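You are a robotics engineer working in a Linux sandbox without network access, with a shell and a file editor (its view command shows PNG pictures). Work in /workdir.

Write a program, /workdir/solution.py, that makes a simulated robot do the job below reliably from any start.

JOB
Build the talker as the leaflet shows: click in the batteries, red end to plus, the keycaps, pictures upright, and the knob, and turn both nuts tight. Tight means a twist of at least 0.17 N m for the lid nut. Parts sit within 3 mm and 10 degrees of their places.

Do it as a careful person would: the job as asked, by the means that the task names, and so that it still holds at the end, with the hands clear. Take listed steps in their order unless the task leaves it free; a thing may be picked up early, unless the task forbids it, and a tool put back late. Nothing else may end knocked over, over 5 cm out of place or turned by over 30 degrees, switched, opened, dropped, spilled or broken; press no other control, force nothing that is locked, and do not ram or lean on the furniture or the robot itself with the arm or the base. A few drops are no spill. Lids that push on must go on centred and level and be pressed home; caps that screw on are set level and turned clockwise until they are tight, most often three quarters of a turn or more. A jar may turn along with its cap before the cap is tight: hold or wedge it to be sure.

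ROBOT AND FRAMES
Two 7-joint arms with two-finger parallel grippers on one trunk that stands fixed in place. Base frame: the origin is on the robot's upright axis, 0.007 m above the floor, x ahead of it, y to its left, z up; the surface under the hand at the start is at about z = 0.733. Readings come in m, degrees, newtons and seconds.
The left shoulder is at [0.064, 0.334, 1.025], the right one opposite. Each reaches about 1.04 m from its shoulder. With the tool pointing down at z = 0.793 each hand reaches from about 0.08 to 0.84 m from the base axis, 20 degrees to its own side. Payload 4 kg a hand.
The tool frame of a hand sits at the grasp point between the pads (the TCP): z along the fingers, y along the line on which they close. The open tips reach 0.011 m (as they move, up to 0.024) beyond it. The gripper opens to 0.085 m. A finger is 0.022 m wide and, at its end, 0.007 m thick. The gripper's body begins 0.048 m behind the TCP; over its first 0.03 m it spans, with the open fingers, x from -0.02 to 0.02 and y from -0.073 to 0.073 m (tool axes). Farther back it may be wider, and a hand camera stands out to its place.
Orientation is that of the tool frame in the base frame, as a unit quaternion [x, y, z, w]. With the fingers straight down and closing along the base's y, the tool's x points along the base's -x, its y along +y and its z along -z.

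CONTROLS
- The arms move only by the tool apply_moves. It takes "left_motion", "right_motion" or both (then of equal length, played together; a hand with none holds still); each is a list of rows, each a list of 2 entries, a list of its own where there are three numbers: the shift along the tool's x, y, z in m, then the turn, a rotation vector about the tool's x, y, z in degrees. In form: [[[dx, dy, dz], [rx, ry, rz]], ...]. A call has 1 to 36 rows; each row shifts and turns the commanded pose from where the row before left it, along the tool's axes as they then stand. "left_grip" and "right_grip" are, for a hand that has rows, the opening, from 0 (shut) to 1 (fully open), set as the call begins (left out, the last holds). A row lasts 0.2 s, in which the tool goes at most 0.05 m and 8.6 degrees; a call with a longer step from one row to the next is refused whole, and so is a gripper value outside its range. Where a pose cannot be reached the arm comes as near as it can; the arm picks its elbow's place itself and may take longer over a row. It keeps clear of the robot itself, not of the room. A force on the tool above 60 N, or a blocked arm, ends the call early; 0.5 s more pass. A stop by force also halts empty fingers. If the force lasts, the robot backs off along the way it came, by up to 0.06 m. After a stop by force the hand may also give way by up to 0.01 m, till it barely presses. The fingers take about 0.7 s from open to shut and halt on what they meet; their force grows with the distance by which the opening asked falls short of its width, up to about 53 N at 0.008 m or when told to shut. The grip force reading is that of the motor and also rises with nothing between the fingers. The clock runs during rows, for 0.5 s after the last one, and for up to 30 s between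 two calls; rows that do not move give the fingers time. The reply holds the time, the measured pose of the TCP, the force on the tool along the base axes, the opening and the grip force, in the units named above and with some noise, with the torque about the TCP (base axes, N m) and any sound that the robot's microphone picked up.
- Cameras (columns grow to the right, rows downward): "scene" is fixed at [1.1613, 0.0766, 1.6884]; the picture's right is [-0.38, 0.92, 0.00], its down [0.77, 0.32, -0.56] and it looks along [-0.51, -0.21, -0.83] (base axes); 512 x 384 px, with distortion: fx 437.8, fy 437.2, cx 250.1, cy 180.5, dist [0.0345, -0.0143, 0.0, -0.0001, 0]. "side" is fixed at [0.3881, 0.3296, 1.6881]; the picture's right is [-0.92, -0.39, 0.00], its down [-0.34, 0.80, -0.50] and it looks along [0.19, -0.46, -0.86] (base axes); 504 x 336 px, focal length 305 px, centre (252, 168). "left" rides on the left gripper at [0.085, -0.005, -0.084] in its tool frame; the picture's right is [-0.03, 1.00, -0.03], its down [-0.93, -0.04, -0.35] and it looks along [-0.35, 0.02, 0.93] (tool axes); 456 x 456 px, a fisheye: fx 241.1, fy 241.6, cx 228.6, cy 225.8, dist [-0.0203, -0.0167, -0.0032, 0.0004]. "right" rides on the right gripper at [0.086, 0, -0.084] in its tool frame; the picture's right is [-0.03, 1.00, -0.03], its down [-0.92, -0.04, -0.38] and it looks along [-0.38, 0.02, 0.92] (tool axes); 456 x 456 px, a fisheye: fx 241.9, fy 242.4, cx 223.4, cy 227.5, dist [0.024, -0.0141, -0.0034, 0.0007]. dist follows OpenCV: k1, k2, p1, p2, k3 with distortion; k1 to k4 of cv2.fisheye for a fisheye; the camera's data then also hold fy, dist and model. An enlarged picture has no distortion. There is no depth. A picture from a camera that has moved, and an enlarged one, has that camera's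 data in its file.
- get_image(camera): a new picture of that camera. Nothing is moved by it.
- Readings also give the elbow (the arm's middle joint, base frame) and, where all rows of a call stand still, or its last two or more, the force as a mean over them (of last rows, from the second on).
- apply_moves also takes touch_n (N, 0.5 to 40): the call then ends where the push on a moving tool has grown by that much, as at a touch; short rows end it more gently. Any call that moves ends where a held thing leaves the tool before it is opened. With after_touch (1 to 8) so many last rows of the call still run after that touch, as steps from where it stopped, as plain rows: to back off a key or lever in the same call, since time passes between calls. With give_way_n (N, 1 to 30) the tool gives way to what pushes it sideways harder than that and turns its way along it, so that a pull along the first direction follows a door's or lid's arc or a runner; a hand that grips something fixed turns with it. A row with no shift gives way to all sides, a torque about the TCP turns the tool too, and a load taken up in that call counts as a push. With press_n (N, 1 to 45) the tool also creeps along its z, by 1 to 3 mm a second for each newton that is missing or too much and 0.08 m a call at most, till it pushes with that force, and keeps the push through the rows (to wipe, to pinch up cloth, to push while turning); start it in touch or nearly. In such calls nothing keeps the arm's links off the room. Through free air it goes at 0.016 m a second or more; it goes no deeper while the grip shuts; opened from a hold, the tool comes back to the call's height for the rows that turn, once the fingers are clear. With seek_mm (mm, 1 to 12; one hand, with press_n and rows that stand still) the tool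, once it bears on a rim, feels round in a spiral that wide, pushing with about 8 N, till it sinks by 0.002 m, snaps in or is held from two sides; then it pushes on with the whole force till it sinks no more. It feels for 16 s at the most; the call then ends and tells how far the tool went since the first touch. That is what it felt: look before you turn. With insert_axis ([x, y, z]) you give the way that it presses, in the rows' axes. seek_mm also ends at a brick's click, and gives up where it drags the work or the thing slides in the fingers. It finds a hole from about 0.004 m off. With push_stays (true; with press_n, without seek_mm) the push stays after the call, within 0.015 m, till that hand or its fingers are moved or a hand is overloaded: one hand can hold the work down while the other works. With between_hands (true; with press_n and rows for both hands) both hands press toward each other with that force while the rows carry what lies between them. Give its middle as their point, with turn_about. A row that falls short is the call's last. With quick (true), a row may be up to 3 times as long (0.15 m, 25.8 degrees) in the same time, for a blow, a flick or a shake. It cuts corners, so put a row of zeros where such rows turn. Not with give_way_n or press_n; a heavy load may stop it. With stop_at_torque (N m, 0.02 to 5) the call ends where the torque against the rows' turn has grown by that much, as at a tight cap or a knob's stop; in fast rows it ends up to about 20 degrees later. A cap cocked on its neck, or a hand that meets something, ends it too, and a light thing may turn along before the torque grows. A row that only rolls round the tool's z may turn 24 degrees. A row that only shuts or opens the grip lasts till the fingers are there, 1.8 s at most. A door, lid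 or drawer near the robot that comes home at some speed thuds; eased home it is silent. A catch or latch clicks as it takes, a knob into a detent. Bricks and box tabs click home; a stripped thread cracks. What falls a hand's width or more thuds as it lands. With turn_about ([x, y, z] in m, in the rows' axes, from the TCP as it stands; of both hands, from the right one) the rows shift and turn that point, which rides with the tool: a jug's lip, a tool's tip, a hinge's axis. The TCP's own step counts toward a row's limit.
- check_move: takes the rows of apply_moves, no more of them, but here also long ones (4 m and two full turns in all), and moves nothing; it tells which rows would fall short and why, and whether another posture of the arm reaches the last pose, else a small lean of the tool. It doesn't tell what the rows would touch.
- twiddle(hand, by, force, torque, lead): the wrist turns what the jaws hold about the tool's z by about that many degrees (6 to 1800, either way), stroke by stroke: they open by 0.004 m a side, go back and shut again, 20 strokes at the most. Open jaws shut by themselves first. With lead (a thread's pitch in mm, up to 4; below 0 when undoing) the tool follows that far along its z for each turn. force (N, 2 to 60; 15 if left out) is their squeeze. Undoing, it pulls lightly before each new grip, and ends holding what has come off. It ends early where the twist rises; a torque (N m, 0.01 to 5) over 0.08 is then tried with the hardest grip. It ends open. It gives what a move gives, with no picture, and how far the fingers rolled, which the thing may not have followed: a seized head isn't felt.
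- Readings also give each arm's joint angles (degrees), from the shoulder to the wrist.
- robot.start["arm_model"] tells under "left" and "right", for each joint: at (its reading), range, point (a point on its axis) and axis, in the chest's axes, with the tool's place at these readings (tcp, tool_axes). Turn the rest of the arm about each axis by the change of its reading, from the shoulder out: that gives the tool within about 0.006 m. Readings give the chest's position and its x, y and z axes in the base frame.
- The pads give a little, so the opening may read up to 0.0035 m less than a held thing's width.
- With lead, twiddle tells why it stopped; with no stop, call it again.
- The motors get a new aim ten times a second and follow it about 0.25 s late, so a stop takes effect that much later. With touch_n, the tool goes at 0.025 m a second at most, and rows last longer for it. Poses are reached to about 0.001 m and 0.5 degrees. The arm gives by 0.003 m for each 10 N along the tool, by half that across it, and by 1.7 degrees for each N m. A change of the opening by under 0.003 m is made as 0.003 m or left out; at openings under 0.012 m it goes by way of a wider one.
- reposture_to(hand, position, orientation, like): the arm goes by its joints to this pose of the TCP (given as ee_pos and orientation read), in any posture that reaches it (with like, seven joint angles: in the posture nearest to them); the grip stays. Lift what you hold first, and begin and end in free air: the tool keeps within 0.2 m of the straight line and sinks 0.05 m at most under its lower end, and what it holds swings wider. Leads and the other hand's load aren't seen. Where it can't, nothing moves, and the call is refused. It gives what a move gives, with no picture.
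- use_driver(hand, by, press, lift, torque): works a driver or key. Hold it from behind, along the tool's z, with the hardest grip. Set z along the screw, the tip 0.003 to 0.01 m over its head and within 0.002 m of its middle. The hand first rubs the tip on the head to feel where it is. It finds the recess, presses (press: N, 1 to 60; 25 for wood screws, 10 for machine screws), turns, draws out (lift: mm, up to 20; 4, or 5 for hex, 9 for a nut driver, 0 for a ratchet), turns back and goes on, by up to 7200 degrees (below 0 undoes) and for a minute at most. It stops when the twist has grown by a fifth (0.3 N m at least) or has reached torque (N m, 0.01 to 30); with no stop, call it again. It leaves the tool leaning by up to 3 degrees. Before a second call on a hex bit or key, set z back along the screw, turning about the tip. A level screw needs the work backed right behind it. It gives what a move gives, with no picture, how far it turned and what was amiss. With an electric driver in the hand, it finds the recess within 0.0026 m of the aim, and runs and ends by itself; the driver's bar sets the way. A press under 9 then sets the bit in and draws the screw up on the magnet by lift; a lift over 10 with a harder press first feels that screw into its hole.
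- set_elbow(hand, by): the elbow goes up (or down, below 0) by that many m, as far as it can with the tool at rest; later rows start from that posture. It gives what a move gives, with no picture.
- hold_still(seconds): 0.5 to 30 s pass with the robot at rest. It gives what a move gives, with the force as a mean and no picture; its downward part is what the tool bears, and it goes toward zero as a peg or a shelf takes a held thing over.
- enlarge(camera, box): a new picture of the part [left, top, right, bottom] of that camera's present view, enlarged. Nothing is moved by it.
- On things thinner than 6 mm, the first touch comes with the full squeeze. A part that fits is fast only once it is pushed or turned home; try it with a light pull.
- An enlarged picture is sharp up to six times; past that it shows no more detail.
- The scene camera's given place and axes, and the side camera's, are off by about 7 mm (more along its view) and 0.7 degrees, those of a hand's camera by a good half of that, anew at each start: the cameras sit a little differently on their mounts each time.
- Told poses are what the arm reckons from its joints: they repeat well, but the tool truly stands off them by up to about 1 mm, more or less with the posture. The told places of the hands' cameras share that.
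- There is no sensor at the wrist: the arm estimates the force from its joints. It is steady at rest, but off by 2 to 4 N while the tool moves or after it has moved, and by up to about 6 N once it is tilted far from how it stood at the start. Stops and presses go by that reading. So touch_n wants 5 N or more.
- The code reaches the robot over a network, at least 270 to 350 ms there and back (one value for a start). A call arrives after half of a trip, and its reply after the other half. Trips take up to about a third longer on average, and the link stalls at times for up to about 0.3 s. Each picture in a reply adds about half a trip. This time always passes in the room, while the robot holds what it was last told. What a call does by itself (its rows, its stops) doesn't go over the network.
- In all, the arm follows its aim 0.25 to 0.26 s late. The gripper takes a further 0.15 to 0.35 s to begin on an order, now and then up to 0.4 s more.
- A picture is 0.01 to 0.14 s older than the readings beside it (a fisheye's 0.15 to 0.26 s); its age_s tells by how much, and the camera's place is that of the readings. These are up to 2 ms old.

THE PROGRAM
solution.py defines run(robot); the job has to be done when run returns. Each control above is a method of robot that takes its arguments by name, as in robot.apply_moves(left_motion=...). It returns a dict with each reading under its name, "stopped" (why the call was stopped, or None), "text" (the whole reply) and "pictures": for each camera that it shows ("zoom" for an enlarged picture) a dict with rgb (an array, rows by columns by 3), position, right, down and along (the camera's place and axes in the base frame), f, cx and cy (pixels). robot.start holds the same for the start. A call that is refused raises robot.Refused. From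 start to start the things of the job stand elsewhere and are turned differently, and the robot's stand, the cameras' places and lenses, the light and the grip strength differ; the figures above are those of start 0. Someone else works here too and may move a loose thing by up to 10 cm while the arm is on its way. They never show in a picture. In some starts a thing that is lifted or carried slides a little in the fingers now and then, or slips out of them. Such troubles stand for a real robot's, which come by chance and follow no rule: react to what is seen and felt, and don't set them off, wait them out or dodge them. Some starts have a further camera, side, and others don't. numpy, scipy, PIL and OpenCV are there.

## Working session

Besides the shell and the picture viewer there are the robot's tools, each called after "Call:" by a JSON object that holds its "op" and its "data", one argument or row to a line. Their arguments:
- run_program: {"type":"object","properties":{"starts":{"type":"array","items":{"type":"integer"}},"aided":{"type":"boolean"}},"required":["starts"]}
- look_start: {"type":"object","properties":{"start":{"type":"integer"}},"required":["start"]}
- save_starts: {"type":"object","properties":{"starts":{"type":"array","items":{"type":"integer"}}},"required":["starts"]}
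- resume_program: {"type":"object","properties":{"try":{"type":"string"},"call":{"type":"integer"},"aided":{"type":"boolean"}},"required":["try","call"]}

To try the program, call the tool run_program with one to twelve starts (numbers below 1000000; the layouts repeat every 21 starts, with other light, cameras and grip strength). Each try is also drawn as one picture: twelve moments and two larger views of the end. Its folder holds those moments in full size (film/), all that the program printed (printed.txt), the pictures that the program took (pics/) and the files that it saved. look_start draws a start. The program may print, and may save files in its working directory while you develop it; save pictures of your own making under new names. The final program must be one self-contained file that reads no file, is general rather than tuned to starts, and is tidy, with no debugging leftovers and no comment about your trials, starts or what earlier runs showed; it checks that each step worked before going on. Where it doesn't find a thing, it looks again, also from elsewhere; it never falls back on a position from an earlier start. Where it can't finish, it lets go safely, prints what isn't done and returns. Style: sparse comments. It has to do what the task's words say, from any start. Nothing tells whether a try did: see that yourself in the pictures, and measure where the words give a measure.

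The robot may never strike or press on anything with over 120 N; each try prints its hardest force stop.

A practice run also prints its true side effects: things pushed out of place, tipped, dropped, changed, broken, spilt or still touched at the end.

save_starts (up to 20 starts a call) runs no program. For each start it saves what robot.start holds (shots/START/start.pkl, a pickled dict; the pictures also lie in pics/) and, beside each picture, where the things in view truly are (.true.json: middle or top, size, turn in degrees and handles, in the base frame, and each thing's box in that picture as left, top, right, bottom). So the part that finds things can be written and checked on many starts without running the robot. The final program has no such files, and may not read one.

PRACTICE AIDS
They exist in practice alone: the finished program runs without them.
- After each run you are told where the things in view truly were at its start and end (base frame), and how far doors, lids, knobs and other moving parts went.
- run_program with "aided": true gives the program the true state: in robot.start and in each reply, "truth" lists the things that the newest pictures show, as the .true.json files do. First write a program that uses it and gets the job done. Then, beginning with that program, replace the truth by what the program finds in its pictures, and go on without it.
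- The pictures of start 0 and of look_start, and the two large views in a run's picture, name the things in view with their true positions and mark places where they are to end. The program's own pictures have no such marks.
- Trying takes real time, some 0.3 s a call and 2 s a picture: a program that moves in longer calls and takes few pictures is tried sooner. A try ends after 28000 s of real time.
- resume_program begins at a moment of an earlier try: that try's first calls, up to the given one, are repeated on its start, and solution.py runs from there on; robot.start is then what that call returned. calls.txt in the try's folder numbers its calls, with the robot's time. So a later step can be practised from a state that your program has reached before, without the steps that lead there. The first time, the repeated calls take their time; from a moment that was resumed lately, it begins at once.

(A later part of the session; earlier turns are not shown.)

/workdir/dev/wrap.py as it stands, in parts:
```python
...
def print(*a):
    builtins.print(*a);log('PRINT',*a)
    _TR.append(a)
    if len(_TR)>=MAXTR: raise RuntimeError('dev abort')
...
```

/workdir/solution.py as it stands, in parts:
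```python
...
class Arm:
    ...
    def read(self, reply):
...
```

```bash
cd /workdir && cat > build.py <<'E'
import glob,sys,os
src=os.environ.get('SRC','/workdir/src')
fs=sorted(glob.glob(src+'/*.py'))+['/workdir/dev/'+f for f in sys.argv[1:]]
s='\n\n'.join(open(f).read().rstrip()+'\n' for f in fs)
compile(s,'solution.py','exec')
open('/workdir/solution.py','w').write(s);print(len(s.splitlines()),'lines')
E
SRC=/workdir/dev/src_v3 python3 build.py; cat dev/dbg.py dev/wrap.py dev/drop.py dev/topple.py dev/skip.py dev/t15.py dev/hs.py
```

```text
1570 lines
# ---- dev only
import pickle,time,re,builtins
np.set_printoptions(suppress=True,precision=2,linewidth=200)
def ps(T): return f"[{T[0,3]:.2f} {T[1,3]:.2f} {T[2,3]:.2f} yaw {yaw_of(T):.2f} tilt {min(tilt_of(T),180-tilt_of(T)):.2f}]"
def log(*a):
    with open('log.txt','a') as f: builtins.print(*a,file=f)
def shape_name(sh):
    if isinstance(sh,Toppled): return f'T{sh.angle}_{len(sh.barrels)}'
    for k,v in {**globals(),**KEYCAPS}.items():
        if v is sh: return k
    return 'other'
_T0=time.time();_N=[0];_Z=[0];_CALL=[0]
def overlay(v,shape,T,txt):
    im=v.rgb.copy()
    e=shape.seen_from(moved(inv(T),v.eye));P=moved(T,e[:,:3]);P=P[v.shows(P)]
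    for u in v.project(P): cv2.circle(im,(int(u[0]*16),int(u[1]*16)),12,(255,0,255),-1,cv2.LINE_AA,4)
    cv2.putText(im,txt,(4,16),0,.5,(255,255,0),1)
    return im
_locate=View.locate
def locate(self,shape,guess,reach,swing,slack=LYING):
    q,T=_locate(self,shape,guess,reach,swing,slack)
    if _QUIET[0] or self.size[0]>1000: return q,T
    _LG[0]=guess;_N[0]+=1;n=shape_name(shape)
    log(f'   fit{_N[0]} {n} q={q:.2f}',ps(T),'d',six_of(inv(guess)@T))
    cv2.imwrite(f'fit{_N[0]:03d}_{n}.jpg',overlay(self,shape,T,f'{_N[0]} {n} {q:.2f}')[...,::-1],[1,92])
    with open('fits.pkl','ab') as f: pickle.dump(dict(n=_N[0],shape=n,call=self.call,fix=inv(self.told)@self.pose,screens=self.screens,guess=guess,reach=reach,swing=swing,slack=slack,q=q,T=T),f)
    return q,T
View.locate=locate
_QUIET=[0];_hunt=View.hunt
def hunt(self,shape,*a):
    _QUIET[0]=1;q,T=_hunt(self,shape,*a);_QUIET[0]=0
    log(f'   hunt {shape_name(shape)} q={q:.2f}',ps(T));return q,T
View.hunt=hunt
_sweep=View.sweep
def sweep(self,shape,*a):
    was=_QUIET[0];_QUIET[0]=1;fits=_sweep(self,shape,*a);_QUIET[0]=was
    q,T=best_of(fits) if shape is CASE else max(fits,key=lambda fit: fit[0] - norm((fit[1] - _LG[0])[:3, 3] * (0.04, 0.04, 0.02)))
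    if was: return fits
    log(f'   gauge q={q:.2f}',ps(T),'d',six_of(inv(_LG[0])@T))
    if self.size[0]<1000: cv2.imwrite(f'fit{_N[0]:03d}_g.jpg',overlay(self,shape,T,f'{_N[0]} g {q:.2f}')[...,::-1],[1,92])
    return fits
_LG=[np.eye(4)]
View.sweep=sweep
_rummage=View.rummage
def rummage(self,shape,guess,taken):
    t=time.time();_QUIET[0]=1;q,T=_rummage(self,shape,guess,taken);_QUIET[0]=0
    _N[0]+=1;n=shape_name(shape)
    key={'CELL':'battery','NUT':'nut','KNOB':'knob','SPEAKER':'speaker','LID':'talker lid','BOARD':'board'}.get(n,n+' keycap')
    tr=[(np.round(np.array(t['centre'])*1e3),t['yaw'],t.get('tilt')) for k,v in TRUTH.items() if (key in k or n[0]=='T') and 'rest' not in k for t in v]
    tr=sorted(tr,key=lambda t:norm(t[0][:2]-guess[:2,3]))[:1]
    log(f'   rum{_N[0]} {n} q={q:.2f}',ps(T),'guess',guess[:2,3].round(),'truth',*(tr[0] if tr else ()),f'{time.time()-t:.0f}s')
    cv2.imwrite(f'rum{_N[0]:03d}_{n}.jpg',overlay(self,shape,T,f'{_N[0]} {n} {q:.2f}')[...,::-1],[1,92])
    with open('rums.pkl','ab') as f: pickle.dump(dict(n=_N[0],shape=n,call=self.call,fix=inv(self.told)@self.pose,screens=self.screens,guess=guess,taken=taken,q=q,T=T,truth=tr),f)
    return q,T
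View.rummage=rummage
_vinit=View.__init__
def vinit(self,picture,*a,**k):
    _vinit(self,picture,*a,**k);self.call=picture.get('call')
View.__init__=vinit
TRUTH={}
class Spy:
    def __init__(s,robot):
        s._r=robot;s.start=robot.start;s.Refused=robot.Refused;s.note(robot.start)
    def note(s,o):
        if o.get('truth'):
            for n in {t['name'] for t in o['truth']}: TRUTH[n]=[t for t in o['truth'] if t['name']==n]
    def __getattr__(s,name):
        def f(**k):
            _CALL[0]+=1
            o=getattr(s._r,name)(**k);s.note(o)
            if name=='enlarge': o['pictures']['zoom']['call']=_Z[0];_Z[0]+=1
            h=k.get('hand') or ('left' if 'left_motion' in k else 'right')
            if h+'_ee_pos' in o:
                T=frame(np.array(o[h+'_ee_pos'])*1e3,Rotation.from_quat(o[h+'_orientation']).as_matrix())
                opt={a:(len(b) if 'motion' in a else b if isinstance(b,bool) else np.round(b,3).tolist()) for a,b in k.items() if a not in('hand','like','position','orientation')}
                ex={a:b for a,b in o.items() if not a.startswith(('left_','right_','chest','left joints','right joints')) and a not in('text','time_s','truth','pictures') and b}
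                log(_CALL[0],o['time_s'],f'({time.time()-_T0:.0f})',name[:5],h[0],*[f'{a.split("_")[-1] if a.startswith(h) else a}={b}' for a,b in opt.items()],ps(T),'F',o[h+'_ft_force'],'M',o[h+'_wrist_torque'],'w',round(o[h+'_width']*1e3,1),o[h+'_finger_force'],'j3,7',o[h+'_joint angles'][2],o[h+'_joint angles'][6],*np.round(o[h+'_elbow'][:2],3),ex or '',[l for l in o['text'].split('\n') if ':' not in l and l.strip()] or '')
            return o
        return f
def true_pose(t,z): return flat(t['centre'][0]*1e3,t['centre'][1]*1e3,z,t['yaw'])

_scan=Arm.scan;_S=[0]
def scan(self):
    v=_scan(self);_S[0]+=1
    cv2.imwrite(f'scan{_S[0]}.png',v.rgb[...,::-1])
    pickle.dump(dict(side=self.side,told=v.told,fix=self.mount_error,f=v.focal,c=v.centre+.5,screens=v.screens),open(f'scan{_S[0]}.pkl','wb'))
    log('scan',_S[0],f'({time.time()-_T0:.0f})')
    return v
Arm.scan=scan
# ---- dev only: run with logging
import builtins,traceback
def print(*a):
    builtins.print(*a);log('PRINT',*a)
    _TR.append(a)
    if len(_TR)>=MAXTR: raise RuntimeError('dev abort')
_TR=[];MAXTR=6
for _n in ('take','set_down','slide_case','seat','click_in','straddle','examine','tighten','inspect','clear_hands','survey','calibrate','tip','shift'):
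    if hasattr(Builder,_n):
        def _w(f,n=_n):
            def g(self,*a,**k):
                log('##',n,*[x.name if isinstance(x,Part) else x.side if isinstance(x,Arm) else f'spin{x.spin} tilt{x.tilt} w{x.width}' if isinstance(x,Grasp) else '' for x in a],f'call {_CALL[0]}')
                return f(self,*a,**k)
            return g
        setattr(Builder,_n,_w(getattr(Builder,_n)))
_advance=Builder.advance
def _adv(self,part):
    st={k:v for k,v in self.__dict__.items() if k!='arms'}
    def pk(p): return dict(pose=p.pose,seat=p.seat,name=p.name)
    st=dict(height=self.height,clutter=self.clutter,ground=self.ground.sides,airspace=self.airspace.sides,first_yaw=self.first_yaw,
            case=self.case.pose,loose=[pk(p) for p in self.loose],fitted=list(_FITTED),mounts=[a.mount_error for a in self.arms])
    pickle.dump(st,open(f'state_{_CALL[0]:04d}.pkl','wb'))
    log(f'#### advance {part.name} call {_CALL[0]}')
    return _advance(self,part)
Builder.advance=_adv
_FITTED=[];_joined=Shape.joined
def _j(self,other,pose):
    _FITTED.append(pose);return _joined(self,other,pose)
Shape.joined=_j
_run=run
def run(robot):
    try: _run(Spy(robot))
    except Exception: builtins.print(traceback.format_exc()[-600:] if len(_TR)<MAXTR else "dev abort")
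# ---- dev only: lets parts fall now and then
MAXTR=14;_go=Arm.go;_RNG=[];PDROP=0.22
def _g(self,*targets,**k):
    if not _RNG: _RNG.append(np.random.default_rng(int(abs(self.mount[0,3])*1e4+abs(self.mount[1,3])*1e6)))
    if self.load and len(targets)>3 and _RNG[0].random()<PDROP:
        n=int(_RNG[0].integers(1,len(targets)+1))
        _go(self,*targets[:n],**k)
        load,self.load=self.load,None
        self.move(*(targets[n:n+4] or targets[-1:]),width=self.width+8)
        self.grip(0);load.part.pose=self.pose@self.held;self.load=load
        raise Trouble(f'INJECTED drop of {load.part.name} at {n}/{len(targets)}')
    return _go(self,*targets,**k)
Arm.go=_g
# ---- dev only: topples parts on purpose
def _build(self):
    self.persist(self.calibrate);self.persist(self.take_stock)
    for part in [self.loose[i] for i in WHICH]:
        try:
            up=part.shape;self.handled=part
            picks=self.holds(part,part.pose,allowed=np.array([g.tilt in(-29,50) for g in part.grasps]))
            arm,grasp,_=self.choose(part,picks,picks)
            for k in range(2):
                hand=self.clearing(arm,part,56 if grasp.tilt<=0 else -33)
                self.lift(arm,part,grasp);self.travel(arm,hand);arm.lower(raised(hand,-50));arm.let_go(12)
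                ok=self.examine(part)
                print(part.name,'toppled',k,ok,getattr(part.shape,'angle',0),tr(part))
                if k or not part.toppled or part.shape.angle==180: break
                part.pose=part.pose@flat(yaw=180)
                picks=self.holds(part,part.pose,allowed=np.array([g.tilt in(-29,50) for g in part.grasps]))
                arm,grasp,_=self.choose(part,picks,picks)
            self.stand_up(part);print(part.name,'stood up',tr(part))
        except Trouble as t:
            print('TROUBLE',t,tr(part));self.clear_hands()
def tr(part): return [(t['centre'],t['yaw'],t.get('tilt')) for k,v in TRUTH.items() if part.name in k for t in v]
Builder.build=_build;MAXTR=40;WHICH=(2,4,-1,-2)
# ---- dev only: no nut run-down
def _tg(self,arm,part,grasp):
    arm.load=None;arm.twiddle(STROKE)
    with contextlib.suppress(Trouble): self.sight(arm,self.case)
    arm.rise()
Builder.tighten=_tg
_insp=Builder.inspect
Builder.inspect=lambda self,arm,part:self.count_in(part,part.seat) if part.shape is NUT else _insp(self,arm,part)
from load import *
import sys
parts={}
for p in parts_in_order(): parts[p.shape]=p
ims=[]
for run in sys.argv[1:]:
    run,_,only=run.partition(':')
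    groups=[]
    for d in rums(run).values():
        if d['shape'] not in SH: continue
        if groups and np.allclose(groups[-1][0]['guess'],d['guess']) and d['call']-groups[-1][-1]['call']==1: groups[-1].append(d)
        else: groups.append([d])
    for g in groups:
        d=g[0]
        if only and str(d['n']) not in only.split(','): continue
        if len(g)<2: continue
        views=[view_of(x) for x in g[:3]];t=time.time();p=parts[SH[d['shape']]]
        r=[(*find_fallen(views,s,d['guess'],d['taken']),s) for s in p.forms]
        q,T,s=best_of(r)
        print(run,d['n'],d['shape'],len(views),[f'{x[0]:.2f}' for x in r],ps(T),'table',d['guess'][2,3].round(1),f'{time.time()-t:.0f}s',flush=True)
        ims.append(overlay(crop(views[1],T[:3,3],200 if s.big else 60),s,T,.54 if s.big else 1.8,f"{run} {d['n']} {q:.2f}"))
sheet(ims,6,f'/tmp/m{os.environ.get("K","")}.png')
import re,glob,collections,sys
import numpy as np
np.set_printoptions(suppress=True,precision=1,linewidth=220)
def P(l):
    m=re.search(r'\[([-\d.]+) ([-\d.]+) ([-\d.]+) yaw ([-\d.]+) tilt ([-\d.]+)\]',l);return np.array([float(x) for x in m.groups()])
Z=dict(battery=17.45,speaker=5.9,board=11.7,key=24,lid=12.4,nut=34,knob=33)
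H=collections.defaultdict(list);S=collections.defaultdict(list)
for f in sorted(sum((glob.glob(f'runs/{a}_*/log.txt') for a in sys.argv[1:]),[])):
    L=open(f).read().split('\n');adv='';h=None
    for i,l in enumerate(L):
        if l.startswith('####'): adv=l.split()[2];adv=adv if adv in Z else 'key'
        if ' other q' in l or ' CASE q' in l: h=P(l)[2]
        if l.startswith('## seat'):
            try:
                j=next(k for k in range(i,i+8) if 'touch_n=8' in L[k]);g=next(k for k in range(i,j) if 'gauge' in L[k])
            except Exception: continue
            off=P(L[g])[2]-P(L[g-2])[2]-h-Z[adv]
            H[adv].append(P(L[j])[2]+off)
            if 'seek_mm' in L[j+1]: S[adv].append((round(P(L[j])[2]+off,1),round(P(L[j+1])[2]+off,1),'S' if 'sank' in L[j+1] else '-'))
for k,v in H.items():
    print(k,dict(sorted(collections.Counter((np.round(np.array(v)*2)/2).tolist()).items())));print('   ',*[f'{a}>{b}{c}' for a,b,c in S[k]])
```

Call:
{"op": "run_program", "data": {
  "starts": [100,101,102,103]
}}

```text
start 100: the program ran to its end; ended at 1412 s after 567 calls; force stops 0; side effects: none; picture: runs/046_start100/film.png
truly, at the start (base frame, m): talker case middle [0.678, -0.185, 0.754], turned -85.0 degrees; speaker middle [0.559, -0.564, 0.743], turned -71.0 degrees; switch board middle [0.853, -0.517, 0.742], turned -41.0 degrees; talker lid middle [0.776, 0.065, 0.752], turned -118.0 degrees; battery middle [0.543, -0.151, 0.74], turned 28.0 degrees; battery middle [0.528, -0.225, 0.74], turned -11.0 degrees; more keycap middle [0.703, -0.355, 0.741], turned -7.0 degrees; drink keycap middle [0.814, -0.203, 0.741], turned -55.0 degrees; eat keycap middle [0.661, -0.475, 0.741], turned 174.0 degrees; yes keycap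 middle [0.555, 0.284, 0.741], turned -94.0 degrees; no keycap middle [0.572, -0.024, 0.741], turned -90.0 degrees; help keycap middle [0.739, -0.445, 0.741], turned 75.0 degrees; lid nut middle [0.773, -0.321, 0.739], turned 25.0 degrees; lid nut middle [0.621, 0.086, 0.739], turned -6.0 degrees; volume knob middle [0.593, 0.197, 0.741], turned -119.0 degrees; battery rest middle [0.54, -0.312, 0.737], turned -48.0 degrees
truly, at the end (base frame, m): talker case middle [0.675, -0.187, 0.754], turned -86.0 degrees; speaker middle [0.728, -0.104, 0.749], turned 13.0 degrees; switch board middle [0.646, -0.19, 0.754], turned -86.0 degrees; talker lid middle [0.675, -0.187, 0.765], turned -86.0 degrees; battery middle [0.731, -0.156, 0.75], turned -87.0 degrees; battery middle [0.735, -0.212, 0.75], turned -85.0 degrees; more keycap middle [0.667, -0.134, 0.765], turned -85.0 degrees; drink keycap middle [0.671, -0.188, 0.765], turned -85.0 degrees; eat keycap middle [0.675, -0.242, 0.765], turned -86.0 degrees; yes keycap middle [0.617, -0.138, 0.765], turned -86.0 degrees; no keycap middle [0.621, -0.192, 0.765], turned -86.0 degrees; help keycap middle [0.625, -0.246, 0.765], turned -86.0 degrees; lid nut middle [0.657, -0.094, 0.772], turned -45.0 degrees; lid nut middle [0.67, -0.282, 0.772], turned -104.0 degrees; volume knob middle [0.739, -0.263, 0.775], turned -147.0 degrees; battery rest middle [0.54, -0.312, 0.737], turned -48.0 degrees
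Trying again: the eat keycap slipped out of the fingers
The talker is built.

start 101: the program ran to its end; ended at 1429 s after 561 calls; force stops 0; side effects: none; picture: runs/046_start101/film.png
truly, at the start (base frame, m): talker case middle [0.722, 0.18, 0.754], turned -69.0 degrees; speaker middle [0.849, -0.026, 0.743], turned -17.0 degrees; switch board middle [0.884, -0.196, 0.742], turned -72.0 degrees; talker lid middle [0.631, 0.437, 0.752], turned 4.0 degrees; battery middle [0.58, 0.053, 0.74], turned -70.0 degrees; battery middle [0.658, -0.141, 0.74], turned 74.0 degrees; more keycap middle [0.631, 0.627, 0.741], turned -123.0 degrees; drink keycap middle [0.642, -0.248, 0.741], turned 1.0 degrees; eat keycap middle [0.541, 0.125, 0.741], turned -58.0 degrees; yes keycap middle [0.716, -0.068, 0.741], turned -145.0 degrees; no keycap middle [0.482, 0.546, 0.741], turned -174.0 degrees; help keycap middle [0.666, -0.362, 0.741], turned 20.0 degrees; lid nut middle [0.737, -0.24, 0.739], turned 103.0 degrees; lid nut middle [0.797, -0.03, 0.739], turned 170.0 degrees; volume knob middle [0.581, 0.213, 0.741], turned -178.0 degrees
truly, at the end (base frame, m): talker case middle [0.709, 0.198, 0.754], turned -70.0 degrees; speaker middle [0.737, 0.292, 0.749], turned -56.0 degrees; switch board middle [0.682, 0.187, 0.754], turned -70.0 degrees; talker lid middle [0.709, 0.197, 0.765], turned -70.0 degrees; battery middle [0.755, 0.243, 0.75], turned -70.0 degrees; battery middle [0.774, 0.19, 0.75], turned -70.0 degrees; more keycap middle [0.687, 0.247, 0.765], turned -69.0 degrees; drink keycap middle [0.705, 0.196, 0.765], turned -70.0 degrees; eat keycap middle [0.723, 0.145, 0.765], turned -70.0 degrees; yes keycap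 middle [0.64, 0.23, 0.765], turned -70.0 degrees; no keycap middle [0.658, 0.179, 0.765], turned -70.0 degrees; help keycap middle [0.676, 0.128, 0.765], turned -70.0 degrees; lid nut middle [0.666, 0.282, 0.771], turned 103.0 degrees; lid nut middle [0.73, 0.105, 0.771], turned 159.0 degrees; volume knob middle [0.791, 0.142, 0.775], turned 171.0 degrees; battery rest middle [0.629, -0.054, 0.736], turned -82.0 degrees
Trying again: the battery slipped out of the fingers
The talker is built.

start 102: the program ran to its end; ended at 1274 s after 472 calls; force stops 0; side effects: none; picture: runs/046_start102/film.png
truly, at the start (base frame, m): talker case middle [0.715, -0.212, 0.759], turned -117.0 degrees; speaker middle [0.8, -0.415, 0.748], turned -101.0 degrees; switch board middle [0.804, -0.561, 0.747], turned -48.0 degrees; talker lid middle [0.752, 0.037, 0.756], turned -31.0 degrees; battery middle [0.575, -0.125, 0.744], turned 6.0 degrees; battery middle [0.522, -0.465, 0.744], turned 47.0 degrees; more keycap middle [0.552, 0.042, 0.745], turned 87.0 degrees; drink keycap middle [0.628, -0.621, 0.745], turned 14.0 degrees; eat keycap middle [0.526, -0.045, 0.745], turned -101.0 degrees; yes keycap middle [0.721, 0.208, 0.745], turned 1.0 degrees; no keycap middle [0.516, -0.248, 0.745], turned 5.0 degrees; help keycap middle [0.729, -0.389, 0.745], turned -156.0 degrees; lid nut middle [0.57, 0.116, 0.743], turned -149.0 degrees; lid nut middle [0.468, -0.558, 0.743], turned -153.0 degrees; volume knob middle [0.597, -0.475, 0.746], turned -39.0 degrees; battery rest middle [0.57, -0.378, 0.741], turned -62.0 degrees
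truly, at the end (base frame, m): talker case middle [0.689, -0.212, 0.759], turned -121.0 degrees; speaker middle [0.781, -0.174, 0.754], turned -71.0 degrees; switch board middle [0.664, -0.196, 0.759], turned -122.0 degrees; talker lid middle [0.689, -0.212, 0.769], turned -122.0 degrees; battery middle [0.724, -0.266, 0.755], turned -121.0 degrees; battery middle [0.753, -0.219, 0.754], turned -122.0 degrees; more keycap middle [0.714, -0.163, 0.769], turned -122.0 degrees; drink keycap middle [0.685, -0.209, 0.769], turned -122.0 degrees; eat keycap middle [0.657, -0.255, 0.769], turned -122.0 degrees; yes keycap middle [0.671, -0.137, 0.769], turned -122.0 degrees; no keycap middle [0.643, -0.183, 0.769], turned -121.0 degrees; help keycap middle [0.614, -0.228, 0.769], turned -122.0 degrees; lid nut middle [0.63, -0.286, 0.776], turned -120.0 degrees; lid nut middle [0.728, -0.125, 0.776], turned -48.0 degrees; volume knob middle [0.697, -0.31, 0.779], turned -32.0 degrees; battery rest middle [0.57, -0.378, 0.741], turned -62.0 degrees
The talker is built.

start 103: the program ran to its end; ended at 1341 s after 498 calls; force stops 0; side effects: none; picture: runs/046_start103/film.png
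truly, at the start (base frame, m): talker case middle [0.756, -0.019, 0.769], turned 178.0 degrees; speaker middle [0.543, 0.468, 0.758], turned 156.0 degrees; switch board middle [0.853, -0.304, 0.757], turned -78.0 degrees; talker lid middle [0.741, 0.262, 0.766], turned -177.0 degrees; battery middle [0.549, 0.012, 0.754], turned 156.0 degrees; battery middle [0.605, 0.047, 0.754], turned 77.0 degrees; more keycap middle [0.632, -0.321, 0.755], turned -145.0 degrees; drink keycap middle [0.597, -0.074, 0.755], turned 112.0 degrees; eat keycap middle [0.69, -0.4, 0.755], turned 14.0 degrees; yes keycap middle [0.562, -0.284, 0.755], turned 88.0 degrees; no keycap middle [0.552, 0.331, 0.755], turned 102.0 degrees; help keycap middle [0.576, -0.409, 0.755], turned 156.0 degrees; lid nut middle [0.556, -0.034, 0.753], turned 147.0 degrees; lid nut middle [0.72, -0.199, 0.753], turned -11.0 degrees; volume knob middle [0.575, 0.283, 0.756], turned -135.0 degrees; battery rest middle [0.639, -0.206, 0.751], turned 114.0 degrees
truly, at the end (base frame, m): talker case middle [0.657, 0.094, 0.769], turned -158.0 degrees; speaker middle [0.752, 0.07, 0.764], turned 20.0 degrees; switch board middle [0.645, 0.122, 0.769], turned -158.0 degrees; talker lid middle [0.656, 0.094, 0.78], turned -158.0 degrees; battery middle [0.704, 0.05, 0.764], turned -158.0 degrees; battery middle [0.652, 0.029, 0.765], turned -158.0 degrees; more keycap middle [0.705, 0.119, 0.779], turned -158.0 degrees; drink keycap middle [0.655, 0.099, 0.779], turned -158.0 degrees; eat keycap middle [0.605, 0.078, 0.779], turned -158.0 degrees; yes keycap middle [0.686, 0.165, 0.779], turned -157.0 degrees; no keycap middle [0.636, 0.145, 0.779], turned -157.0 degrees; help keycap middle [0.586,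 0.125, 0.779], turned -157.0 degrees; lid nut middle [0.74, 0.14, 0.786], turned -159.0 degrees; lid nut middle [0.565, 0.07, 0.786], turned 33.0 degrees; volume knob middle [0.604, 0.01, 0.79], turned -157.0 degrees; battery rest middle [0.639, -0.206, 0.751], turned 114.0 degrees
The talker is built.
```

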